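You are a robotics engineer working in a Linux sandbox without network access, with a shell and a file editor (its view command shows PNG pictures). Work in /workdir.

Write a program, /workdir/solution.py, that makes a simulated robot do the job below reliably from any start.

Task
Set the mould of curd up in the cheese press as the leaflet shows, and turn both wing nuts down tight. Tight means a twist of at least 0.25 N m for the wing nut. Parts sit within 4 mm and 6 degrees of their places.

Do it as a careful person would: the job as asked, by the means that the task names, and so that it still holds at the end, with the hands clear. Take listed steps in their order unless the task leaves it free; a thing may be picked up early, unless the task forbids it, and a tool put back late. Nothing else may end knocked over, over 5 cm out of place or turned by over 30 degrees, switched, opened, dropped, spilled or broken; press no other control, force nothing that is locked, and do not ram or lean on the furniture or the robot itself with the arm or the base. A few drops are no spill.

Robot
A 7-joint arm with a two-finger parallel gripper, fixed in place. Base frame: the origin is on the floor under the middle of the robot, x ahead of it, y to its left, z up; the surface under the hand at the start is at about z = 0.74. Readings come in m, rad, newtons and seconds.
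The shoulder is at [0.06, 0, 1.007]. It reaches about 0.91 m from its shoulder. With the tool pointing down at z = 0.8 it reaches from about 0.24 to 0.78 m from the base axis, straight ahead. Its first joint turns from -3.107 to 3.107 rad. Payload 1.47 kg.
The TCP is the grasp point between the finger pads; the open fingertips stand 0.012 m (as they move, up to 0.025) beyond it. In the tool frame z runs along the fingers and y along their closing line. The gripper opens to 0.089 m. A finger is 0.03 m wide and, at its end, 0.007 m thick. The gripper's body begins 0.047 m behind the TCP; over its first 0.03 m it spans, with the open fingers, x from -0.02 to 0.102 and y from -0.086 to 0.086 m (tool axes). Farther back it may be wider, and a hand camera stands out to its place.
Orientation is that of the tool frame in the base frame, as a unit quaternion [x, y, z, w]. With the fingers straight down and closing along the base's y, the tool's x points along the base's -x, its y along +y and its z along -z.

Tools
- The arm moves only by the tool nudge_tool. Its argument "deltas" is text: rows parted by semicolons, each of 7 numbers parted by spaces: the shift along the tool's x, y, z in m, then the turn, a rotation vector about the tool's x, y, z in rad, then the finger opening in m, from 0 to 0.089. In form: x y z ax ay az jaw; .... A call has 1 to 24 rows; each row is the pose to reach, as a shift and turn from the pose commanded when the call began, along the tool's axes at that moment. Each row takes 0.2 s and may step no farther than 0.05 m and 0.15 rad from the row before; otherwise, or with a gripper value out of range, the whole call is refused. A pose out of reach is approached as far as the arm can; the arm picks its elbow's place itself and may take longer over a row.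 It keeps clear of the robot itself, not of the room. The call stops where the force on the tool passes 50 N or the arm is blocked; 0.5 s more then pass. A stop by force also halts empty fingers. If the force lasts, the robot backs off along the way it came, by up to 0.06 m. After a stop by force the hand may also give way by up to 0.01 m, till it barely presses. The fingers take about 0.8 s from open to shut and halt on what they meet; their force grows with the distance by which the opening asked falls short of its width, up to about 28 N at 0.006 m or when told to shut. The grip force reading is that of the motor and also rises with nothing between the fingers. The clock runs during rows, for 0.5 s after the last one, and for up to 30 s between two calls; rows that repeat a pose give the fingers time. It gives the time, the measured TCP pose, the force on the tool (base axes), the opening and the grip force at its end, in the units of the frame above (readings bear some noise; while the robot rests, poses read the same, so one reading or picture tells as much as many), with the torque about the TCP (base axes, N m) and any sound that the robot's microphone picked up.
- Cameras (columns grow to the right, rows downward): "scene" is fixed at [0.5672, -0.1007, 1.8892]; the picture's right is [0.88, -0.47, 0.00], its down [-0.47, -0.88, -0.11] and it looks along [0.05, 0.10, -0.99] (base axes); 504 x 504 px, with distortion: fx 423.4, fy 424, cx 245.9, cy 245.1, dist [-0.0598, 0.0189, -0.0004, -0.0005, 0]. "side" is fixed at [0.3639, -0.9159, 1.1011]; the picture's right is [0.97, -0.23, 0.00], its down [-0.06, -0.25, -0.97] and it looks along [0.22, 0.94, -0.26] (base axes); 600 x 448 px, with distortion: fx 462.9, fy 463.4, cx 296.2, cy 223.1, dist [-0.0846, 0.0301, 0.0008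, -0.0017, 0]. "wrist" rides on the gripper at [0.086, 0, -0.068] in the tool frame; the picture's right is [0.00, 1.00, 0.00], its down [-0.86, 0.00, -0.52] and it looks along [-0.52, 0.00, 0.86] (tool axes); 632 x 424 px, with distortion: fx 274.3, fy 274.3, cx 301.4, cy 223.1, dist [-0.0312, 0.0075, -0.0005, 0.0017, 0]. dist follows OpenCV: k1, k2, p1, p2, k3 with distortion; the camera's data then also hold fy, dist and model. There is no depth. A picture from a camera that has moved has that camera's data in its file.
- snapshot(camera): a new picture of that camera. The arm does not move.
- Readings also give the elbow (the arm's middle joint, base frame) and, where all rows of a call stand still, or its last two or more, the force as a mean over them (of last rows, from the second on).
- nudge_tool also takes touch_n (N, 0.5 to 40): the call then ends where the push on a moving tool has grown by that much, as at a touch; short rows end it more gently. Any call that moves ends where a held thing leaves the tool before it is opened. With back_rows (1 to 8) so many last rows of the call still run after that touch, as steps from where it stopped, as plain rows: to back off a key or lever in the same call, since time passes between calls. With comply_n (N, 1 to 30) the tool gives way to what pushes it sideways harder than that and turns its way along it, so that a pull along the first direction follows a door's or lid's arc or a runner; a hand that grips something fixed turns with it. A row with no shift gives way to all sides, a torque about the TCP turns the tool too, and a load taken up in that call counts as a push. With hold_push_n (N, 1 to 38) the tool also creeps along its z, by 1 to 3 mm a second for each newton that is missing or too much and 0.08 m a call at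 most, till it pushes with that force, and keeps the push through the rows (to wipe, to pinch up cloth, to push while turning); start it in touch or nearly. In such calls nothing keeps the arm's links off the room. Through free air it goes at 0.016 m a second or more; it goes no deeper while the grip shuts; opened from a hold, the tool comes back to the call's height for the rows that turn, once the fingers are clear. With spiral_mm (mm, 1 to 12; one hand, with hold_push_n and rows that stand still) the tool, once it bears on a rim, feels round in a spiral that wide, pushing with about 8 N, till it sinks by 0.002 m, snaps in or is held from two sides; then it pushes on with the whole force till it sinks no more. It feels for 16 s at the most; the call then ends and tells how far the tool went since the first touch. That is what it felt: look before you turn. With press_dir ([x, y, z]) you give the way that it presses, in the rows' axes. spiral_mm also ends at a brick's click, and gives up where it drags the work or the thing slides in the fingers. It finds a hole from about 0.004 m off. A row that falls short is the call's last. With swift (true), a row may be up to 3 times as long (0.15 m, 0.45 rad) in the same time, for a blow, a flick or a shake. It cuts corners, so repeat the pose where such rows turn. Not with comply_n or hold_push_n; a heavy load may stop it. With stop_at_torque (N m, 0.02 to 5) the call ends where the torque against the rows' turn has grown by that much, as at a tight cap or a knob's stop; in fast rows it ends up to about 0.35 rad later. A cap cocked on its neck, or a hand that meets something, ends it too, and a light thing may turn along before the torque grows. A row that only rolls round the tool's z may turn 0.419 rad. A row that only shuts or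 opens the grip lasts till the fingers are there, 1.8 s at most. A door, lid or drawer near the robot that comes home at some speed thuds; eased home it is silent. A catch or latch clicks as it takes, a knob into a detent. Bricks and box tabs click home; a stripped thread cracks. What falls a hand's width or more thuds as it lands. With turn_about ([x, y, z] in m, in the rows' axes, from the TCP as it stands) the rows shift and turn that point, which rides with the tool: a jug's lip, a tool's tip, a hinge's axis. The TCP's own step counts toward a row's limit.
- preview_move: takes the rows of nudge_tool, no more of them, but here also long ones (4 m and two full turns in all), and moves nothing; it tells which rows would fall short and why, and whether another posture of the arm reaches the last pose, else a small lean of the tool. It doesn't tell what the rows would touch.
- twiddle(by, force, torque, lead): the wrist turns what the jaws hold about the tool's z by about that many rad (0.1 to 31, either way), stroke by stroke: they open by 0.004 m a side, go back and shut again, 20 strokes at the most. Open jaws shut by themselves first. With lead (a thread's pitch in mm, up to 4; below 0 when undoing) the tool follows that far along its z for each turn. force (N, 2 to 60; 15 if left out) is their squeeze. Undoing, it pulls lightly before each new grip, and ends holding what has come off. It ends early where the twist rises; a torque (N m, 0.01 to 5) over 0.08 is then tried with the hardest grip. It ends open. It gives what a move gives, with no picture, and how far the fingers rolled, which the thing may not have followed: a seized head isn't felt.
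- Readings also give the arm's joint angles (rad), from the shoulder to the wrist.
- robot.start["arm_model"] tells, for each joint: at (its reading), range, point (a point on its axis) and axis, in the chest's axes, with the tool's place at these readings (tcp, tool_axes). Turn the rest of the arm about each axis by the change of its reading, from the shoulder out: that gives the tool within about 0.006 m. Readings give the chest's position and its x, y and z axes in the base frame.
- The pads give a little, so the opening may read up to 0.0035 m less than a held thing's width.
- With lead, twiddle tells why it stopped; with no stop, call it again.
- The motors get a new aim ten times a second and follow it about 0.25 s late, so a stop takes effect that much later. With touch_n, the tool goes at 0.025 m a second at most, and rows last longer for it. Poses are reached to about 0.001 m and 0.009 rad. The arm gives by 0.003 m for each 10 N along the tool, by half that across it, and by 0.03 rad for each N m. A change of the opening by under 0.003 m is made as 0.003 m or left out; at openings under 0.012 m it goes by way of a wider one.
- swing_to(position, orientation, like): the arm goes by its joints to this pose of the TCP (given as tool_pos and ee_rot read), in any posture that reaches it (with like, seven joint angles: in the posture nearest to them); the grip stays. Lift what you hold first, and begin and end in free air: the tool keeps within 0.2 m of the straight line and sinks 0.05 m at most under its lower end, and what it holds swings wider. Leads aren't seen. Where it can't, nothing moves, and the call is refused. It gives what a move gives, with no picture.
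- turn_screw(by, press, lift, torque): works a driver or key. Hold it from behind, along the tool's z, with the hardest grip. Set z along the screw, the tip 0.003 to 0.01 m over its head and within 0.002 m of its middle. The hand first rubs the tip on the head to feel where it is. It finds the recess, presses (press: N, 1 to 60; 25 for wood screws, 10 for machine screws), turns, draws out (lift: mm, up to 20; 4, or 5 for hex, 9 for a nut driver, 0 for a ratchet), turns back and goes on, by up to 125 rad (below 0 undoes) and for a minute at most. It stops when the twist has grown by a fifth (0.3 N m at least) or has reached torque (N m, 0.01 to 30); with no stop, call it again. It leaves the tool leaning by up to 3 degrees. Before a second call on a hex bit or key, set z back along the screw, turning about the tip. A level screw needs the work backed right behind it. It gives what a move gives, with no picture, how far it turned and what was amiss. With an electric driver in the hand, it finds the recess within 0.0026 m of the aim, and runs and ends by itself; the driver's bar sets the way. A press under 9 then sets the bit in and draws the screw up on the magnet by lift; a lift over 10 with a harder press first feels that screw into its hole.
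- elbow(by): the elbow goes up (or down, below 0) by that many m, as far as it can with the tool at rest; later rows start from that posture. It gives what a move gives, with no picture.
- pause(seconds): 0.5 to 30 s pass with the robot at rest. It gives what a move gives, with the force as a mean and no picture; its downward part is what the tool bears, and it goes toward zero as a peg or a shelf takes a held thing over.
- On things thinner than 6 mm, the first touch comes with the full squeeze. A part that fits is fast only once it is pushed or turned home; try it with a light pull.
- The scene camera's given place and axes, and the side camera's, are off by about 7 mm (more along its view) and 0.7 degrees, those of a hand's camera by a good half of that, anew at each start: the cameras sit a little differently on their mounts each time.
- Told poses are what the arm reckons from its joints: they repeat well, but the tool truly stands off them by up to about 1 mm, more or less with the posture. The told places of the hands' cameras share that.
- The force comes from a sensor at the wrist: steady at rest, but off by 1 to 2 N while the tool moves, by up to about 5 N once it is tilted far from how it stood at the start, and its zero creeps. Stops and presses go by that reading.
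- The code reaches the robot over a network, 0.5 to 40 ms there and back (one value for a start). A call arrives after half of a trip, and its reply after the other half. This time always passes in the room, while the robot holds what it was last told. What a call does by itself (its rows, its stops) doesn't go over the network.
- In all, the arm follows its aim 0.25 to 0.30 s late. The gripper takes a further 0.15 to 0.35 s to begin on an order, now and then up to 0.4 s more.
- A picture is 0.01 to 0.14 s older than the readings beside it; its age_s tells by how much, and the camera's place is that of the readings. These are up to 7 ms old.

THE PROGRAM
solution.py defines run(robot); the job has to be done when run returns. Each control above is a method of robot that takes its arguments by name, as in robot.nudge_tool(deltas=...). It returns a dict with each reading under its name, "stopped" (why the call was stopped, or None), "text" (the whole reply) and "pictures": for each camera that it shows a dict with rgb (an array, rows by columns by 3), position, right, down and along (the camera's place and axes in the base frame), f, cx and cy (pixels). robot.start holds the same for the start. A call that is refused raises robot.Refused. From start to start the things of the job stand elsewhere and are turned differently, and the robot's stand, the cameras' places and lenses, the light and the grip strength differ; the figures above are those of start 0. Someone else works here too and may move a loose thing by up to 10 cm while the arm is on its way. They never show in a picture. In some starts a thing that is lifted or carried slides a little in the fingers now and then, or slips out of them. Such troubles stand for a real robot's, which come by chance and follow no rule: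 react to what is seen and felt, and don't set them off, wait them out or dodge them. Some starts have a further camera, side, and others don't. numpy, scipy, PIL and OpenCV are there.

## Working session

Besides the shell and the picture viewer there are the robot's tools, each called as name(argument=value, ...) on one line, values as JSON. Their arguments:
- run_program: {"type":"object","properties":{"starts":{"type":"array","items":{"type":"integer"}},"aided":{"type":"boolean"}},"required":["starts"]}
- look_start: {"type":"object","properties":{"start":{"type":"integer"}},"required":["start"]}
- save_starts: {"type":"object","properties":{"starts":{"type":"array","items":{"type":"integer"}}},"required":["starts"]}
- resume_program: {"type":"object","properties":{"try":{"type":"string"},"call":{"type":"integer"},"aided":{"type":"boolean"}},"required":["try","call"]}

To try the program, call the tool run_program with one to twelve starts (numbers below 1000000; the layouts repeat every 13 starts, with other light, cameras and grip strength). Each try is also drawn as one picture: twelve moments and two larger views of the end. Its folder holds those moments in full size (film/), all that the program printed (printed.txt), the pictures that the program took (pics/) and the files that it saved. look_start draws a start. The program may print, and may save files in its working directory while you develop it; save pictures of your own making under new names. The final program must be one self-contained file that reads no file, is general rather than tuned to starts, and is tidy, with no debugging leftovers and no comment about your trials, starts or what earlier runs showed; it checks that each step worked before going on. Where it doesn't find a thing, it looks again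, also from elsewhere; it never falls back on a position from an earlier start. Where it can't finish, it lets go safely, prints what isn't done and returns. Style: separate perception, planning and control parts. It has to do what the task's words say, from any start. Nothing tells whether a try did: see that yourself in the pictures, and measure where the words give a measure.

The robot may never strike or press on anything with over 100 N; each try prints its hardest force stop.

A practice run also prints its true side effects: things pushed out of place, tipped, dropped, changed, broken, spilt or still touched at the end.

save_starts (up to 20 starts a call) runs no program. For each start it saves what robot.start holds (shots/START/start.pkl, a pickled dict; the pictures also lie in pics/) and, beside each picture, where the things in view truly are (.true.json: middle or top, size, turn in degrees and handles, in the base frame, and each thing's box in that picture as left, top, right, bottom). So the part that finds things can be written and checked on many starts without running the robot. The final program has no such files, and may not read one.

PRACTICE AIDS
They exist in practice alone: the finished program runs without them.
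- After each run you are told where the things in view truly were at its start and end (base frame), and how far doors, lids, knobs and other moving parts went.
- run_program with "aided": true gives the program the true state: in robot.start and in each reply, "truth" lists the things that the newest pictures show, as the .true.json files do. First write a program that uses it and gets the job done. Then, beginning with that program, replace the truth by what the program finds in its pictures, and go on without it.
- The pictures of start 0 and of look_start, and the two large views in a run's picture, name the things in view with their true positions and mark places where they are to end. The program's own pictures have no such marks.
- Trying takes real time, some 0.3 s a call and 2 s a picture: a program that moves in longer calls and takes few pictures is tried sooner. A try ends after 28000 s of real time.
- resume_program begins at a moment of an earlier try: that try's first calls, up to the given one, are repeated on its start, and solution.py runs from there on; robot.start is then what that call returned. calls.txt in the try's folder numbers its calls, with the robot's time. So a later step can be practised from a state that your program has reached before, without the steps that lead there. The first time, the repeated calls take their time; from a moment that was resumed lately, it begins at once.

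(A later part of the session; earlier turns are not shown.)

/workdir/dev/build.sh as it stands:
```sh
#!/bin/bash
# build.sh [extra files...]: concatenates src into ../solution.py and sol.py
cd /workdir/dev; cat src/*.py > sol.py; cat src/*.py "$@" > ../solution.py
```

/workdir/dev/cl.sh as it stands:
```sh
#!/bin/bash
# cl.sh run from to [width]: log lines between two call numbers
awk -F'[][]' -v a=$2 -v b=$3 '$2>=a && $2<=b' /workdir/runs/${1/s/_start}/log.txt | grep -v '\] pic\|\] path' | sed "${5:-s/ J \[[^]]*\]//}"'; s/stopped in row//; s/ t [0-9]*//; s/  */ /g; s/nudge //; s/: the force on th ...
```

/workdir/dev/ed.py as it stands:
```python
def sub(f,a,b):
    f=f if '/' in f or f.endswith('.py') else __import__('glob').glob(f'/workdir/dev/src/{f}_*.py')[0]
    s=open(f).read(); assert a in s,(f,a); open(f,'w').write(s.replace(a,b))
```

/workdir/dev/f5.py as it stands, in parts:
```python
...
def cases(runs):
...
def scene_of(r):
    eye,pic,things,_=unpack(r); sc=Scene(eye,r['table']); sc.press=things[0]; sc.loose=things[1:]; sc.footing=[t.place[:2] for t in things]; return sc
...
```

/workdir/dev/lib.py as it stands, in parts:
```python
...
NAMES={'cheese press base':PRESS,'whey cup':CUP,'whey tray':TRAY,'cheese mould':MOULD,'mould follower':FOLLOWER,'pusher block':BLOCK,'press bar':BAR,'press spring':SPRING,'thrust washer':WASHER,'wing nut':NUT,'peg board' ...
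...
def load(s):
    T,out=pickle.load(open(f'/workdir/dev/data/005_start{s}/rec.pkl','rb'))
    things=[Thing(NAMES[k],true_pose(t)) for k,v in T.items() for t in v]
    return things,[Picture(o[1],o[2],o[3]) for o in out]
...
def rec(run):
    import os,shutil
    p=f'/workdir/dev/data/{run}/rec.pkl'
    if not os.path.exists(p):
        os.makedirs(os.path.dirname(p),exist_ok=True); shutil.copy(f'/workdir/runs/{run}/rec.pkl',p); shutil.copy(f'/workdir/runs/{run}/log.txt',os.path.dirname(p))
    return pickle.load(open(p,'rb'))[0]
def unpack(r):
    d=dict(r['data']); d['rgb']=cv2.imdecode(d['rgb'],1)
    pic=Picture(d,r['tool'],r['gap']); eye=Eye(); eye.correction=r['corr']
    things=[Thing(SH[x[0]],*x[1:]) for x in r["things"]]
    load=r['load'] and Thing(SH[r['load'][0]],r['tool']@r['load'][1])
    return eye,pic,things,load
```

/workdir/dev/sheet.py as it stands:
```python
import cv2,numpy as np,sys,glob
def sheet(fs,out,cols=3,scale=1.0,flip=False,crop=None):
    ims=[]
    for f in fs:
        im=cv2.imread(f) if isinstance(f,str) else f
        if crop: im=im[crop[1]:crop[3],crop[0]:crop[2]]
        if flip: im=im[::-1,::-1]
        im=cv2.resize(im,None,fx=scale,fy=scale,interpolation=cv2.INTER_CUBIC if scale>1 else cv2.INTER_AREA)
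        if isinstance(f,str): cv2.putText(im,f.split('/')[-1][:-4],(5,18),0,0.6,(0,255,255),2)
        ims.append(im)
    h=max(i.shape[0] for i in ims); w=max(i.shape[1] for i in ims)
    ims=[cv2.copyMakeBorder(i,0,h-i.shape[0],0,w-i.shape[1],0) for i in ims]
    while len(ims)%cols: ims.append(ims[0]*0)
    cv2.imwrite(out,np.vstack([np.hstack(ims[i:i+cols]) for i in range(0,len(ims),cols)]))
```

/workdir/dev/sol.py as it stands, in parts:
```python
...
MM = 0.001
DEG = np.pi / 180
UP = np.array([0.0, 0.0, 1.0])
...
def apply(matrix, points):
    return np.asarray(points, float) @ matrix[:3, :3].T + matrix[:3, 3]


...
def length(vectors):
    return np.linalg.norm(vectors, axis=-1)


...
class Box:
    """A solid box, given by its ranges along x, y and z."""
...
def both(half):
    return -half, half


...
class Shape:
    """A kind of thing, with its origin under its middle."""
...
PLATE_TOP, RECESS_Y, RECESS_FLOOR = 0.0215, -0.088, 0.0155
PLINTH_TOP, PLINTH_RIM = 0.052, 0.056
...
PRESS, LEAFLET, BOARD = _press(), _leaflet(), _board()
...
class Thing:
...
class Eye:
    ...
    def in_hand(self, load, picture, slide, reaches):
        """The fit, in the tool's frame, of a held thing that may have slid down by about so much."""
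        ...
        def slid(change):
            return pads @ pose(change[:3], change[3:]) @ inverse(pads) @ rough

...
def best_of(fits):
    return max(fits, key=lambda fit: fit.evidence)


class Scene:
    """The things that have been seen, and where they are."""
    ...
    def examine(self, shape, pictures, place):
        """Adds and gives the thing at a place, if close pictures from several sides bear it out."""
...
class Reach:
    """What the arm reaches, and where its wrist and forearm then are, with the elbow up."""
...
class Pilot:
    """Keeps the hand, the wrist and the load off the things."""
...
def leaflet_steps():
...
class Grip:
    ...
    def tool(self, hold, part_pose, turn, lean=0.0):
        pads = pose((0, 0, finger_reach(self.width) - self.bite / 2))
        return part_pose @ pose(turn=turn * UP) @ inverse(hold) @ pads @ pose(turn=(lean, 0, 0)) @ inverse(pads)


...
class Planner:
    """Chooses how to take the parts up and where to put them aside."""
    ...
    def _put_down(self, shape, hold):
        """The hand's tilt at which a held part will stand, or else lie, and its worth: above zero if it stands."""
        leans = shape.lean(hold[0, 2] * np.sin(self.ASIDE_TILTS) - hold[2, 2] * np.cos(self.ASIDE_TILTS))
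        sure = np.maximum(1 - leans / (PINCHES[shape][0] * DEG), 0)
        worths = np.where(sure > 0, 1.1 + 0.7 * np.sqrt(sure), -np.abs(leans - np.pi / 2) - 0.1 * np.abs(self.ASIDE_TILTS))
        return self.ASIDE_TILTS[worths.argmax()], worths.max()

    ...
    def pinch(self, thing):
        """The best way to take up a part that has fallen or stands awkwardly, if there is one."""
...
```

View /workdir/view/a.png

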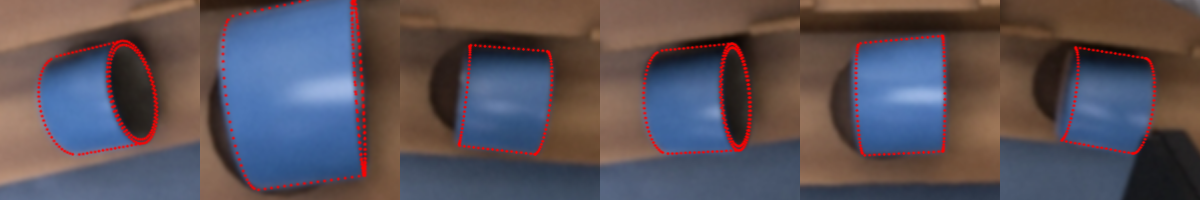

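```bash
cd /workdir/dev; python3 - <<'E'
from ed import sub
sub('20','''    return Shape(
        "press", [Box(*plate, (0, PLATE_TOP)), Box(both(x), both(y), (PLATE_TOP, PLINTH_TOP)), *rods],
''','''    slabs = [Box(*plate, (0, RECESS_FLOOR)), Box(plate[0], (RECESS_Y + 0.022, plate[1][1]), (0, PLATE_TOP)),
             Box(plate[0], (plate[1][0], RECESS_Y - 0.022), (0, PLATE_TOP)),
             *(Box((np.sign(end) * 0.022, end), plate[1], (0, PLATE_TOP)) for end in plate[0])]
    return Shape(
        "press", [*slabs, Box(both(x), both(y), (PLATE_TOP, PLINTH_TOP)), *rods],
''')
E
python3 f5.py 018 cup | grep s16; ./build.sh dbg.py; cat > f8.py <<'E'
from f5 import *
start=pickle.load(open('/workdir/shots/0/start.pkl','rb')); R=Reach(start)
for tag,shape,t,rs in cases(sorted(x.split('/')[-1] for x in glob.glob(f'data/{sys.argv[1]}_*'))):
    if tag not in sys.argv[2:]: continue
    sc=scene_of(rs[0]); pics=[unpack(r)[1] for r in rs]; th=sc.examine(shape,pics,np.array(t['centre'])+0.003)
    if not th: print(tag,None); continue
    P=Planner(Pilot(R,sc)); g=P.pinch(th); print(tag,round(th.lean/DEG),g and (round(np.arcsin(g.tool[2,0])/DEG),g.width,g.opening,P._put_down(shape,g.hold)))
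E
python3 f8.py 018 s16:13 s16:17; python3 -c "
import sol; print(len(sol.PRESS.skin))"; ./cl.sh 018s15 86 107 120
```

```text
s16:13 ey cup 77 None 6s
s16:17 ey cup 77 None 6s
s16:13 77 (0, 0.033, np.float64(0.05154450883089356), (np.float64(0.0), np.float64(-0.0017684184105399847)))
s16:17 101 (0, 0.033, np.float64(0.050519632748734396), (np.float64(0.0), np.float64(-0.0010541822974452497)))
7394
[86] 1 -> [679.5 474.9 838.2] F [-1. 0.4 -0.7] M [ -3. -16. -9.] gap 88.3 
[87] 1 -> [679.7 475.1 838.7] F [-0.6 0.6 -0.4] M [ -6. -10. -7.] gap 88.3 
[88] 14 touch=6 -> [680.2 475.7 792.1] F [-0.8 0.5 -0.5] M [ -4. -13. -8.] gap 88.3 
[89] 1 -> [680. 475.8 790.9] F [-0.7 0.3 -0.6] M [ -1. -11. -6.] gap 88.3 
[90] 1 -> [679.9 475.7 792. ] F [-0.7 0.5 -0.4] M [ -5. -10. -7.] gap 88.3 
[91] 1 -> [679.9 475.7 791.9] F [-0.6 0.5 -0.5] M [-5. -9. -7.] gap 88.3 
[92] confirm mould 0.89 0.89 d [ 0.3 -0. 0. ] err[-0. -1. -1.2]
[93] 1 -> [679.9 475.7 791.8] F [-0.9 0.7 -0.9] M [ -7. -19. -7.] gap 82.1 
[94] confirm mould 0.85 0.84 d [-0.1 0.3 0. ] err[ 0.7 -0.5 -1.2]
[95] 6 touch=15 -> [679.9 475.3 819.2] F [-0.5 0.6 -3.2] M [ -4. -10. -7.] gap 82.1 
[96] 24 -> [497. 54.4 862.8] F [-0.6 0.8 -2.6] M [-9. -8. -7.] gap 82.1 
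[97] 7 -> [648.7 96.2 886.8] F [-1. 0.1 -3. ] M [ -1. -15. -3.] gap 82.1 
[98] in_hand mould [0. 0. 0.] [-0. 0. -0.] 0.50 0.89 0.89 0.50 0.16 err[ 0.8 -1.5 1.8]
[98] confirm_press 0.63 0.74 d [ 0.8 -0.1 0. ] 0.01 err[-0.2 -1. -1.7] yaw -0.3
[99] 5 touch=6 -> [649.6 96. 864.7] F [-0.4 0.3 -3.1] M [-3. -8. -4.] gap 82.1 
[100] 1 -> [648.9 96.6 865.2] F [-0.6 0.4 -3. ] M [ -4. -10. -5.] gap 82.1 
[101] 1 -> [649.3 96.4 864.1] F [-0.5 0.5 -2.9] M [-6. -8. -5.] gap 82.1 
[102] 1 -> [648.8 95.7 864.5] F [-0.4 0.2 -3.2] M [-2. -8. -3.] gap 82.1 
[103] 18 touch=4 -> [648.6 96. 850.7] F [-0.6 0.1 -2.6] M [ 0. -10. -2.] gap 82.1 STOP 14 touch
[104] 9 touch=4 -> [648.7 95.9 850.8] F [-0.6 0.2 -2.1] M [ -6. -11. -4.] gap 82.1 STOP 4 touch
[105] 10 touch=4 -> [648.7 96. 850.8] F [-0.7 0. -2.5] M [ -3. -11. -4.] gap 82.1 STOP 4 touch
[106] 10 touch=4 -> [648.7 95.6 850.8] F [-1. 0.1 -2.6] M [ -6. -18. -6.] gap 82.1 STOP 5 touch
[106] MISHAP the mould did not go down to its seat 
[107] 4 touch=20 -> [649. 96. 869.8] F [-0.5 0.3 -3.5] M [ -3. -12. -4.] gap 82.1 
[107] ASIDE ('tilt 30 roll -1.0 bend 0.7 spare 163', array([585.7, 288.1, 792. ]), 0) 0.2s
```

```bash
cd /workdir/dev; cat g1.py | head -30; cat > g2.py <<'E'
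from lib import *
import glob
TN={v.name:k for k,v in NAMES.items()}
for run in sorted(x.split('/')[-1] for p in sys.argv[1:] for x in glob.glob(f'/workdir/runs/{p}_*')):
    R=rec(run)
    for i,r in enumerate(R):
        if r['stack'][-2:]==['line_up','picture'] or r['stack'][-1]=='line_up':
            eye,pic,things,L=unpack(r); load=Thing(L.shape,r['load'][1]); mid=(L.shape.bounds.low+L.shape.bounds.high)/2
            T=[t for t in r['truth'] or [] if t['name']==TN[L.shape.name] and length(t['centre']-apply(L.pose,mid))<0.03]
            still=eye.in_hand(load,pic,0,(2,2)); slid=best_of(eye.in_hand(load,pic,s*MM,Scene.NEAR) for s in (0,4,8,12))
            e=lambda P:((apply(r['tool']@P,mid)-T[0]['centre']-(r['table']-0.74)*UP)*1e3).round(0).astype(int).tolist() if T else None
            d=(apply(r['tool']@slid.pose,mid)-apply(L.pose,mid))*1e3
            if slid.share>still.share+0.15 and length(d)>1.5 or T and length(e(load.pose))>2.5:
                print(run[1:].replace('_start','s'),i,L.shape.name[-6:],f'{still.share:.2f} {slid.share:.2f}','d',d.round(0).astype(int).tolist(),'err',e(load.pose),e(slid.pose),T and T[0]['tilt'],round(Thing(L.shape,r['tool']@slid.pose).lean/DEG))
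E
python3 g2.py 014 018
```

```text
# confirm_press / follow_slide on recorded line-up pictures
from lib import *
import glob
D={}
for run in sorted(glob.glob(f'/workdir/dev/data/{sys.argv[1]}_*')):
    for i,r in enumerate(rec(run.split('/')[-1])):
        if 'line_up' not in r['stack']: continue
        eye,pic,things,held=unpack(r); sc=Scene(eye,r['table']); sc.press=things[0]; sc.loose=things[1:]
        L=Thing(held.shape,r['load'][1]); o=[*things[1:],held]
        a=eye.measure(PRESS,sc.press.pose,[pic],o,(0.5*MM,0.5*MM,0,0,0,0.002),(2,2)); b=eye.measure(PRESS,sc.press.pose,[pic],o,reaches=(12,*sc.NEAR))
        s0=eye.in_hand(L,pic,0,(2,2)); s1=best_of(eye.in_hand(L,pic,k*MM,sc.NEAR) for k in(0,4,8,12))
        L2=Thing(L.shape,moved(L.pose,0.006*pic.tool[2,:3])); sc.follow_slide(L2,pic)
        T=[t for t in r['truth'] or [] if NAMES.get(t['name']) is L.shape]
        e=min([apply(held.pose,(L.shape.bounds.low+L.shape.bounds.high)/2)-t['centre'] for t in T],key=length,default=np.zeros(3))
        if length(e)>0.003 or s1.share>s0.share+0.1: print(run[-7:],i,L.shape.name,e*1e3,f'{s0.share:.2f} {s1.share:.2f}',pic.tool[:3,:3]@(s1.pose-L.pose)[:3,3]*1e3)
        D.setdefault(L.shape.name,[]).append((a.share,b.share-a.share,s0.share,length((L2.pose-L.pose)[:3,3])<0.002))
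for k,v in D.items(): v=np.array(v); print(k,len(v),'press min',np.sort(v[:,0])[:3],'gain',v[:,1].max().round(2),'held',np.sort(v[:,2])[:3],'slide found',v[:,3].mean().round(2))
14s0 47 spring 0.39 0.54 d [-2, 0, -7] err [1, 0, 0] [0, -1, -7] 0 0
14s0 52 spring 0.36 0.56 d [-1, 0, -7] err [1, 0, 0] [-1, 0, -7] 0 0
14s11 15 y tray 0.54 0.84 d [-1, 0, -3] err [0, 2, 0] [-1, 2, -3] 0 0
14s11 82 washer 0.12 0.74 d [0, 0, 2] err [-1, 1, -3] [-1, 1, -2] 0 1
14s4 42 ss bar 0.16 0.28 d [0, -1, -3] err [0, 0, 7] [0, -2, 4] 6 2
14s4 70 washer 0.08 0.69 d [-2, 0, 3] err [0, 0, -5] [-1, 0, -2] 0 1
18s15 21 y tray 0.64 0.87 d [-1, 0, -2] err [0, 0, 0] [-1, 0, -3] 0 1
18s15 26 mould 0.50 0.89 d [0, -1, -1] err [1, -2, 3] [0, -2, 2] 0 0
18s15 34 mould 0.89 0.94 d [-1, 0, 0] err [1, -2, 2] [0, -2, 2] 0 0
18s15 54 spring 0.39 0.58 d [-1, 0, -7] err [1, -1, 0] [0, -1, -7] 0 0
18s15 59 spring 0.35 0.56 d [0, 0, -4] err [1, -1, 0] [1, 0, -4] 0 0
18s18 20 y tray 0.73 0.89 d [-1, 0, -2] err [1, 0, 0] [0, 1, -2] 0 1
18s18 68 ss bar 0.18 0.79 d [0, 0, -3] err [0, 0, 3] [1, 0, 0] 3 3
18s20 21 y tray 0.56 0.84 d [-1, 1, -2] err [0, 0, 1] [0, 0, -2] 0 0
18s20 56 ss bar 0.45 0.62 d [0, 0, -2] err [1, 1, 0] [0, 1, -2] 0 1
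```

```bash
cd /workdir/dev; cat > g3.py <<'E'
# final height over the seat at release, and press-relative place errors
from lib import *
import glob,re
D={}
for run in sorted(x.split('/')[-1] for p in sys.argv[1:] for x in glob.glob(f'/workdir/runs/{p}_*')):
    R=rec(run); Z={int(m[1]):float(m[2].split()[2]) for m in re.finditer(r'\[(\d+)\]\s+nudge.*touch=4 -> \[([^]]*)\]',open(f'data/{run}/log.txt').read())}
    for a,b in zip(R,R[1:]):
        if 'line_up' in a['stack'] and 'seat' in a['stack']:
            z=[Z[n] for n in range(a['n'],b['n']) if n in Z]
            st=[s for s in leaflet_steps() if s.shape.name==a['load'][0]]
            if z: h=z[-1]/1e3+(a['tool'][:3,:3]@a['load'][1][:3,3])[2]-a['table']; D.setdefault(a['load'][0],[]).append(min((h-s.height for s in st),key=abs)*1e3)
    D.setdefault('table',[]).append((R[-1]['table']-0.74)*1e3)
for k,v in D.items(): print(k,np.sort(np.round(v,1)) if len(v)<12 else np.percentile(v,[0,5,25,50,75,95,100]).round(1))
E
python3 g3.py 014 018
```

```text
whey cup [-1.  -0.7 -0.7 -0.7 -0.5 -0.5 -0.5 -0.4 -0.4]
whey tray [-0.5 -0.2 -0.1  0.   0.1  0.1  0.2  0.2  0.3]
mould [-0.3 -0.2 -0.2 -0.   0.   0.1  0.2  0.4  2.1  3. ]
follower [-0.7 -0.4 -0.2 -0.2 -0.1  0.  -0.   0.1  1.9]
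pusher block [-0.3 -0.1 -0.1 -0.  -0.   0.   0.  -0.   0.2]
press bar [-0.8 -0.4 -0.1 -0.   0.2  3.6 17.4]
spring [-1.9 -1.2 -0.5 -0.4 -0.1  0.2  0.3]
washer [-1.4 -1.3 -0.3 -0.   0.1 15.1 15.2]
table [-1.2 -0.8 -0.1 -0.  -0.   0.   0.1  0.1  0.2  0.4]
```

```bash
cd /workdir/dev; python3 - <<'E'
from ed import sub
sub('60','''    SLACK = 0.003               # how far a seated part's height may seem to be off
''','')
sub('60','self.SLACK','step.slack')
sub('42','''    def seat(self, press):
''','''    @property
    def slack(self):
        """How far the seated part's height may seem to be off."""
        return min(0.75 * self.entry, 4 * MM)

    def seat(self, press):
''')
E
./build.sh dbg.py
```

```text
(no output)
```

run_program(starts=[16,17,21,22,23,24,25,26], aided=true)

```text
start 16: the program ran to its end; ended at 979 s after 509 calls; force stops 0; side effects: none; picture: runs/019_start16/film.png
truly, at the start (base frame, m): cheese press base middle [0.558, 0.1, 0.864], turned -74.0 degrees; whey cup middle [0.392, 0.193, 0.757], turned -89.0 degrees; whey tray middle [0.626, 0.317, 0.749], turned -87.0 degrees; cheese mould middle [0.638, 0.454, 0.776], turned -74.0 degrees; mould follower middle [0.403, 0.359, 0.758], turned -123.0 degrees; pusher block middle [0.539, 0.464, 0.764], turned -74.0 degrees; press bar middle [0.468, -0.149, 0.748], turned -103.0 degrees; press spring middle [0.725, -0.094, 0.768], turned -79.0 degrees; thrust washer middle [0.688, -0.127, 0.752], turned -79.0 degrees; press bar middle [0.596, -0.176, 0.748], turned -96.0 degrees; press spring middle [0.735, -0.148, 0.768], turned -79.0 degrees; thrust washer middle [0.7, -0.186, 0.752], turned -79.0 degrees; wing nut middle [0.756, -0.231, 0.761], turned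 -79.0 degrees; wing nut middle [0.718, -0.274, 0.761], turned -79.0 degrees
truly, at the end (base frame, m): cheese press base middle [0.558, 0.1, 0.864], turned -74.0 degrees; whey cup middle [0.502, 0.085, 0.772], turned -103.0 degrees; whey tray middle [0.575, 0.106, 0.801], turned -74.0 degrees; cheese mould middle [0.587, 0.11, 0.831], turned -119.0 degrees; mould follower middle [0.587, 0.109, 0.855], turned -157.0 degrees; pusher block middle [0.586, 0.109, 0.873], turned -44.0 degrees; press bar middle [0.586, 0.109, 0.905], turned -75.0 degrees; press spring middle [0.565, 0.188, 0.933], turned -49.0 degrees; thrust washer middle [0.565, 0.188, 0.973], turned -43.0 degrees; press bar middle [0.586, 0.109, 0.961], turned -74.0 degrees; press spring middle [0.609, 0.03, 0.933], turned -68.0 degrees; thrust washer middle [0.61, 0.03, 0.973], turned -66.0 degrees; wing nut middle [0.565, 0.187, 0.99], turned -34.0 degrees; wing nut middle [0.609, 0.029, 0.991], turned 5.0 degrees
Trying again: the arm was stopped on its way (stopped in row 5: the held thing left the tool; the commanded pose is now the measured one).
The press is set up and both wing nuts are tight.

start 17: the program ran to its end; ended at 884 s after 450 calls; force stops 0; side effects: none; picture: runs/019_start17/film.png
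truly, at the start (base frame, m): cheese press base middle [0.634, -0.018, 0.864], turned -102.0 degrees; whey cup middle [0.475, 0.073, 0.757], turned -128.0 degrees; whey tray middle [0.719, 0.187, 0.749], turned -85.0 degrees; cheese mould middle [0.703, 0.343, 0.776], turned -71.0 degrees; mould follower middle [0.463, 0.18, 0.758], turned -96.0 degrees; pusher block middle [0.558, 0.397, 0.764], turned -91.0 degrees; press bar middle [0.436, -0.218, 0.748], turned -95.0 degrees; press spring middle [0.726, -0.23, 0.768], turned -121.0 degrees; thrust washer middle [0.677, -0.23, 0.752], turned -121.0 degrees; press bar middle [0.533, -0.266, 0.748], turned -95.0 degrees; press spring middle [0.698, -0.277, 0.768], turned -121.0 degrees; thrust washer middle [0.646, -0.281, 0.752], turned -121.0 degrees; wing nut middle [0.658, -0.352, 0.761], turned -121.0 degrees; wing nut middle [0.601, -0.359, 0.761], turned -121.0 degrees
truly, at the end (base frame, m): cheese press base middle [0.634, -0.018, 0.864], turned -103.0 degrees; whey cup middle [0.578, -0.005, 0.772], turned -155.0 degrees; whey tray middle [0.651, -0.021, 0.801], turned -102.0 degrees; cheese mould middle [0.664, -0.023, 0.832], turned -84.0 degrees; mould follower middle [0.665, -0.023, 0.855], turned -123.0 degrees; pusher block middle [0.665, -0.023, 0.873], turned -88.0 degrees; press bar middle [0.663, -0.025, 0.961], turned 77.0 degrees; press spring middle [0.682, 0.056, 0.933], turned -102.0 degrees; thrust washer middle [0.681, 0.056, 0.973], turned -103.0 degrees; press bar middle [0.663, -0.024, 0.905], turned 77.0 degrees; press spring middle [0.645, -0.102, 0.934], turned -104.0 degrees; thrust washer middle [0.644, -0.104, 0.973], turned -101.0 degrees; wing nut middle [0.681, 0.056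, 0.99], turned 125.0 degrees; wing nut middle [0.645, -0.104, 0.991], turned 81.0 degrees
The press is set up and both wing nuts are tight.

start 21: the program ran to its end; ended at 1097 s after 552 calls; force stops 0; side effects: none; picture: runs/019_start21/film.png
truly, at the start (base frame, m): cheese press base middle [0.591, -0.042, 0.864], turned -101.0 degrees; whey cup middle [0.428, 0.111, 0.757], turned -70.0 degrees; whey tray middle [0.814, 0.101, 0.749], turned -135.0 degrees; cheese mould middle [0.72, 0.27, 0.776], turned -95.0 degrees; mould follower middle [0.659, 0.15, 0.758], turned -98.0 degrees; pusher block middle [0.494, 0.368, 0.764], turned -129.0 degrees; press bar middle [0.377, -0.165, 0.748], turned -70.0 degrees; press spring middle [0.651, -0.241, 0.768], turned -101.0 degrees; thrust washer middle [0.605, -0.258, 0.752], turned -101.0 degrees; press bar middle [0.477, -0.302, 0.748], turned -105.0 degrees; press spring middle [0.641, -0.295, 0.768], turned -101.0 degrees; thrust washer middle [0.594, -0.317, 0.752], turned -101.0 degrees; wing nut middle [0.628, -0.38, 0.761], turned -101.0 degrees; wing nut middle [0.577, -0.405, 0.761], turned -101.0 degrees
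truly, at the end (base frame, m): cheese press base middle [0.59, -0.042, 0.864], turned -101.0 degrees; whey cup middle [0.534, -0.031, 0.772], turned -95.0 degrees; whey tray middle [0.607, -0.044, 0.801], turned -101.0 degrees; cheese mould middle [0.62, -0.047, 0.831], turned -150.0 degrees; mould follower middle [0.62, -0.047, 0.855], turned -126.0 degrees; pusher block middle [0.62, -0.047, 0.873], turned -125.0 degrees; press bar middle [0.62, -0.047, 0.905], turned 79.0 degrees; press spring middle [0.635, 0.034, 0.932], turned -141.0 degrees; thrust washer middle [0.634, 0.033, 0.972], turned -67.0 degrees; press bar middle [0.619, -0.047, 0.961], turned 79.0 degrees; press spring middle [0.602, -0.127, 0.933], turned -82.0 degrees; thrust washer middle [0.604, -0.127, 0.973], turned -83.0 degrees; wing nut middle [0.635, 0.033, 0.99], turned 128.0 degrees; wing nut middle [0.604, -0.128, 0.991], turned 64.0 degrees
Trying again: the arm was stopped on its way (stopped in row 8: the held thing left the tool; the commanded pose is now the measured one).
Trying again: the spring was not between the fingers.
Trying again: the arm was stopped on its way (stopped in row 6: the held thing left the tool; the commanded pose is now the measured one).
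The press is set up and both wing nuts are tight.

start 22: the program ran to its end; ended at 1053 s after 565 calls; force stops 0; side effects: none; picture: runs/019_start22/film.png
truly, at the start (base frame, m): cheese press base middle [0.646, 0.079, 0.864], turned -85.0 degrees; whey cup middle [0.509, 0.227, 0.757], turned -77.0 degrees; whey tray middle [0.702, 0.282, 0.749], turned -72.0 degrees; cheese mould middle [0.643, 0.434, 0.776], turned -102.0 degrees; mould follower middle [0.456, 0.382, 0.758], turned -115.0 degrees; pusher block middle [0.487, 0.494, 0.764], turned -49.0 degrees; press bar middle [0.503, -0.183, 0.748], turned -101.0 degrees; press spring middle [0.718, -0.108, 0.768], turned -96.0 degrees; thrust washer middle [0.674, -0.129, 0.752], turned -96.0 degrees; press bar middle [0.589, -0.171, 0.748], turned -86.0 degrees; press spring middle [0.712, -0.163, 0.768], turned -96.0 degrees; thrust washer middle [0.667, -0.188, 0.752], turned -96.0 degrees; wing nut middle [0.707, -0.248, 0.761], turned -96.0 degrees; wing nut middle [0.658, -0.278, 0.761], turned -96.0 degrees
truly, at the end (base frame, m): cheese press base middle [0.646, 0.08, 0.864], turned -85.0 degrees; whey cup middle [0.588, 0.075, 0.772], turned -103.0 degrees; whey tray middle [0.663, 0.082, 0.801], turned -84.0 degrees; cheese mould middle [0.677, 0.083, 0.832], turned -112.0 degrees; mould follower middle [0.677, 0.083, 0.855], turned -139.0 degrees; pusher block middle [0.677, 0.082, 0.873], turned -33.0 degrees; press bar middle [0.675, 0.083, 0.961], turned 95.0 degrees; press spring middle [0.668, 0.164, 0.933], turned -77.0 degrees; thrust washer middle [0.668, 0.164, 0.973], turned -56.0 degrees; press bar middle [0.676, 0.083, 0.905], turned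 95.0 degrees; press spring middle [0.682, 0.001, 0.934], turned -76.0 degrees; thrust washer middle [0.683, 0.001, 0.973], turned -76.0 degrees; wing nut middle [0.668, 0.164, 0.99], turned -57.0 degrees; wing nut middle [0.683, 0.001, 0.991], turned 89.0 degrees
Trying again: the whey cup was not between the fingers.
Trying again: the arm was stopped on its way (stopped in row 6: the held thing left the tool; the commanded pose is now the measured one).
Trying again: the arm was stopped on its way (stopped in row 13: the held thing left the tool; the commanded pose is now the measured one).
The press is set up and both wing nuts are tight.

start 23: the program ran to its end; ended at 1063 s after 540 calls; force stops 0; side effects: none; picture: runs/019_start23/film.png
truly, at the start (base frame, m): cheese press base middle [0.631, -0.013, 0.864], turned -113.0 degrees; whey cup middle [0.576, 0.173, 0.757], turned -117.0 degrees; whey tray middle [0.723, 0.188, 0.749], turned -89.0 degrees; cheese mould middle [0.804, 0.322, 0.776], turned -119.0 degrees; mould follower middle [0.594, 0.291, 0.758], turned -77.0 degrees; pusher block middle [0.649, 0.393, 0.764], turned -96.0 degrees; press bar middle [0.419, -0.154, 0.748], turned -118.0 degrees; press spring middle [0.689, -0.243, 0.768], turned -101.0 degrees; thrust washer middle [0.643, -0.26, 0.752], turned -101.0 degrees; press bar middle [0.509, -0.285, 0.748], turned -105.0 degrees; press spring middle [0.678, -0.297, 0.768], turned -101.0 degrees; thrust washer middle [0.631, -0.318, 0.752], turned -101.0 degrees; wing nut middle [0.665, -0.381, 0.761], turned -101.0 degrees; wing nut middle [0.614, -0.407, 0.761], turned -101.0 degrees
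truly, at the end (base frame, m): cheese press base middle [0.631, -0.012, 0.864], turned -113.0 degrees; whey cup middle [0.578, 0.01, 0.772], turned -155.0 degrees; whey tray middle [0.647, -0.019, 0.801], turned -112.0 degrees; cheese mould middle [0.658, -0.024, 0.831], turned 170.0 degrees; mould follower middle [0.659, -0.024, 0.855], turned -130.0 degrees; pusher block middle [0.66, -0.024, 0.873], turned -119.0 degrees; press bar middle [0.659, -0.024, 0.905], turned -113.0 degrees; press spring middle [0.691, 0.051, 0.933], turned -73.0 degrees; thrust washer middle [0.69, 0.052, 0.973], turned -69.0 degrees; press bar middle [0.658, -0.024, 0.961], turned 67.0 degrees; press spring middle [0.625, -0.1, 0.934], turned -79.0 degrees; thrust washer middle [0.626, -0.099, 0.973], turned -79.0 degrees; wing nut middle [0.691, 0.051, 0.99], turned -85.0 degrees; wing nut middle [0.627, -0.1, 0.991], turned 79.0 degrees
Trying again: the whey tray was no longer where it had been.
Trying again: the arm was stopped on its way (stopped in row 5: the held thing left the tool; the commanded pose is now the measured one).
Trying again: the arm was stopped on its way (stopped in row 5: the held thing left the tool; the commanded pose is now the measured one).
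The press is set up and both wing nuts are tight.

start 24: the program ran to its end; ended at 1033 s after 553 calls; force stops 0; side effects: none; picture: runs/019_start24/film.png
truly, at the start (base frame, m): cheese press base middle [0.644, -0.03, 0.864], turned -112.0 degrees; whey cup middle [0.492, 0.111, 0.757], turned -73.0 degrees; whey tray middle [0.728, 0.178, 0.749], turned -87.0 degrees; cheese mould middle [0.736, 0.314, 0.776], turned -111.0 degrees; mould follower middle [0.559, 0.257, 0.758], turned -96.0 degrees; pusher block middle [0.528, 0.354, 0.764], turned -103.0 degrees; press bar middle [0.452, -0.282, 0.748], turned -80.0 degrees; press spring middle [0.653, -0.224, 0.768], turned -86.0 degrees; thrust washer middle [0.612, -0.252, 0.752], turned -86.0 degrees; press bar middle [0.54, -0.269, 0.748], turned -98.0 degrees; press spring middle [0.657, -0.279, 0.768], turned -86.0 degrees; thrust washer middle [0.617, -0.312, 0.752], turned -86.0 degrees; wing nut middle [0.667, -0.363, 0.761], turned -86.0 degrees; wing nut middle [0.625, -0.401, 0.761], turned -86.0 degrees
truly, at the end (base frame, m): cheese press base middle [0.644, -0.03, 0.864], turned -112.0 degrees; whey cup middle [0.59, -0.008, 0.772], turned -110.0 degrees; whey tray middle [0.659, -0.036, 0.801], turned -112.0 degrees; cheese mould middle [0.671, -0.041, 0.831], turned -128.0 degrees; mould follower middle [0.672, -0.04, 0.855], turned -133.0 degrees; pusher block middle [0.672, -0.041, 0.873], turned -96.0 degrees; press bar middle [0.67, -0.04, 0.961], turned 67.0 degrees; press spring middle [0.702, 0.034, 0.933], turned -80.0 degrees; thrust washer middle [0.702, 0.035, 0.973], turned -51.0 degrees; press bar middle [0.671, -0.04, 0.905], turned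 67.0 degrees; press spring middle [0.639, -0.114, 0.934], turned -63.0 degrees; thrust washer middle [0.64, -0.117, 0.973], turned -46.0 degrees; wing nut middle [0.703, 0.035, 0.99], turned -72.0 degrees; wing nut middle [0.64, -0.117, 0.991], turned 79.0 degrees
Trying again: the arm was stopped on its way (stopped in row 9: the held thing left the tool; the commanded pose is now the measured one).
Trying again: the arm was stopped on its way (stopped in row 4: the held thing left the tool; the commanded pose is now the measured one).
The press is set up and both wing nuts are tight.

start 25: the program ran to its end; ended at 954 s after 477 calls; force stops 0; side effects: none; picture: runs/019_start25/film.png
truly, at the start (base frame, m): cheese press base middle [0.671, -0.095, 0.864], turned -105.0 degrees; whey cup middle [0.586, 0.087, 0.757], turned -139.0 degrees; whey tray middle [0.772, 0.094, 0.749], turned -111.0 degrees; cheese mould middle [0.73, 0.244, 0.776], turned -121.0 degrees; mould follower middle [0.475, 0.155, 0.758], turned -99.0 degrees; pusher block middle [0.617, 0.312, 0.764], turned -121.0 degrees; press bar middle [0.338, -0.242, 0.748], turned -105.0 degrees; press spring middle [0.689, -0.33, 0.768], turned -126.0 degrees; thrust washer middle [0.64, -0.325, 0.752], turned -126.0 degrees; press bar middle [0.458, -0.35, 0.748], turned -132.0 degrees; press spring middle [0.656, -0.374, 0.768], turned -126.0 degrees; thrust washer middle [0.605, -0.374, 0.752], turned -126.0 degrees; wing nut middle [0.609, -0.445, 0.761], turned -126.0 degrees; wing nut middle [0.552, -0.447, 0.761], turned -126.0 degrees; peg board middle [0.624, -0.388, 0.752], turned -126.0 degrees
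truly, at the end (base frame, m): cheese press base middle [0.671, -0.095, 0.864], turned -105.0 degrees; whey cup middle [0.616, -0.081, 0.772], turned -168.0 degrees; whey tray middle [0.688, -0.1, 0.801], turned -104.0 degrees; cheese mould middle [0.701, -0.103, 0.832], turned -129.0 degrees; mould follower middle [0.701, -0.103, 0.856], turned -114.0 degrees; pusher block middle [0.701, -0.103, 0.873], turned -106.0 degrees; press bar middle [0.699, -0.102, 0.961], turned -105.0 degrees; press spring middle [0.721, -0.023, 0.933], turned -96.0 degrees; thrust washer middle [0.72, -0.024, 0.973], turned -98.0 degrees; press bar middle [0.701, -0.102, 0.905], turned 76.0 degrees; press spring middle [0.679, -0.181, 0.934], turned -112.0 degrees; thrust washer middle [0.68, -0.183, 0.974], turned -108.0 degrees; wing nut middle [0.721, -0.023, 0.99], turned -40.0 degrees; wing nut middle [0.679, -0.182, 0.991], turned 101.0 degrees
Trying again: the arm was stopped on its way (stopped in row 12: the held thing left the tool; the commanded pose is now the measured one).
Trying again: the arm was stopped on its way (it fell short).
The press is set up and both wing nuts are tight.

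start 26: the program ran to its end; ended at 924 s after 457 calls; force stops 0; side effects: none; picture: runs/019_start26/film.png
truly, at the start (base frame, m): cheese press base middle [0.616, 0.015, 0.864], turned -98.0 degrees; whey cup middle [0.548, 0.225, 0.757], turned -103.0 degrees; whey tray middle [0.714, 0.239, 0.749], turned -101.0 degrees; cheese mould middle [0.688, 0.389, 0.776], turned -111.0 degrees; mould follower middle [0.425, 0.182, 0.758], turned -125.0 degrees; pusher block middle [0.446, 0.338, 0.764], turned -102.0 degrees; press bar middle [0.464, -0.247, 0.748], turned -113.0 degrees; press spring middle [0.697, -0.174, 0.768], turned -82.0 degrees; thrust washer middle [0.659, -0.205, 0.752], turned -82.0 degrees; press bar middle [0.569, -0.237, 0.748], turned -82.0 degrees; press spring middle [0.705, -0.229, 0.768], turned -82.0 degrees; thrust washer middle [0.667, -0.265, 0.752], turned -82.0 degrees; wing nut middle [0.721, -0.312, 0.761], turned -82.0 degrees; wing nut middle [0.681, -0.353, 0.761], turned -82.0 degrees; peg board middle [0.691, -0.261, 0.752], turned -82.0 degrees
truly, at the end (base frame, m): cheese press base middle [0.616, 0.015, 0.864], turned -98.0 degrees; whey cup middle [0.559, 0.023, 0.772], turned -141.0 degrees; whey tray middle [0.633, 0.013, 0.801], turned -98.0 degrees; cheese mould middle [0.646, 0.01, 0.832], turned -180.0 degrees; mould follower middle [0.646, 0.01, 0.855], turned -148.0 degrees; pusher block middle [0.646, 0.011, 0.873], turned -96.0 degrees; press bar middle [0.646, 0.011, 0.961], turned 82.0 degrees; press spring middle [0.657, 0.092, 0.934], turned -74.0 degrees; thrust washer middle [0.658, 0.092, 0.973], turned -61.0 degrees; press bar middle [0.646, 0.011,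 0.905], turned 82.0 degrees; press spring middle [0.633, -0.071, 0.933], turned -75.0 degrees; thrust washer middle [0.634, -0.07, 0.973], turned -60.0 degrees; wing nut middle [0.657, 0.092, 0.991], turned 101.0 degrees; wing nut middle [0.633, -0.07, 0.99], turned -48.0 degrees
The press is set up and both wing nuts are tight.
```

```bash
cd /workdir/dev; ls; ls -la src; cat build.sh ev.sh; ls /workdir
```

```text
# Notes (dev)
Leaflet order: base; cup in recess; tray on plinth (spout over cup); mould between lugs; follower; block over knob; bar; 2 springs; bar; 2 washers; 2 wing nuts.
Robot = xArm7 + xArm gripper. j7 dead zone when camera points toward the robot (j7=+-pi); j4 stretch at 0.40; j6=0 wrist singular.
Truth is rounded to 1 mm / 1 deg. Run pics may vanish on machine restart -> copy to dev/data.
ba.py
build.sh
cam.py
cl.sh
d1.py
d2.py
data
dbg.py
dims.py
drops.py
e1.py
e2.py
e3.py
e4.py
e5.py
e6.py
e7.py
ed.py
ev.sh
ev2.sh
f1.py
f2.py
f3.py
f4.py
f5.py
f6.py
f7.py
f8.py
g1.py
g2.py
g3.py
lay.py
lg.sh
lib.py
lib0.py
ls_pics.py
m1.py
m2.py
m3.py
mkres.py
mos.py
old_models_param.py
r1.py
rect.py
sheet.py
show.py
show2.py
sol.py
src
src_ctx3
src_ctx5a
src_ctx6a
st1.py
st2.py
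st3.py
t1.py
t2.py
t3.py
t4.py
v1.py
x0.npy
x1.py
total 136
drwxr-xr-x 2 agent agent  4096 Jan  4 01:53 .
drwxr-xr-x 7 agent agent  4096 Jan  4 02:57 ..
-rw-r--r-- 1 agent agent  5378 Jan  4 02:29 10_geometry.py
-rw-r--r-- 1 agent agent 14232 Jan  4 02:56 20_models.py
-rw-r--r-- 1 agent agent  5239 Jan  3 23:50 30_perception.py
-rw-r--r-- 1 agent agent 13047 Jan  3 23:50 35_eye.py
-rw-r--r-- 1 agent agent 10110 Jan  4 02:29 36_scene.py
-rw-r--r-- 1 agent agent  5599 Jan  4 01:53 40_planning.py
-rw-r--r-- 1 agent agent  8710 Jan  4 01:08 41_paths.py
-rw-r--r-- 1 agent agent 15379 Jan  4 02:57 42_steps.py
-rw-r--r-- 1 agent agent  6556 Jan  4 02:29 50_arm.py
-rw-r--r-- 1 agent agent 19233 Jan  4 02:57 60_skills.py
-rw-r--r-- 1 agent agent  3596 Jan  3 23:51 70_job.py
#!/bin/bash
# build.sh [extra files...]: concatenates src into ../solution.py and sol.py
cd /workdir/dev; cat src/*.py > sol.py; cat src/*.py "$@" > ../solution.py
#!/bin/bash
# ev.sh prefix [width]: the notable events of a batch
for d in /workdir/runs/$1*; do echo "## $(basename $d) $(grep -c '\] seated' $d/log.txt) seated; $(tail -1 $d/log.txt)"; grep -E "${3:-MISHAP|FAILURE|EXAMINE|PINCH|ASIDE|CHECK_SEAT|SLID|_PRESS|Error|hook|REFUSED}" $d/log.txt | sed 's/the arm was stopped on its way//; s/  */ /g; s/stopped in row//; s/array//g' | cut -c1-${2:-130} | head -${4:-14}; done
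dev
pics
runs
shots
solution.py
start0
view
```

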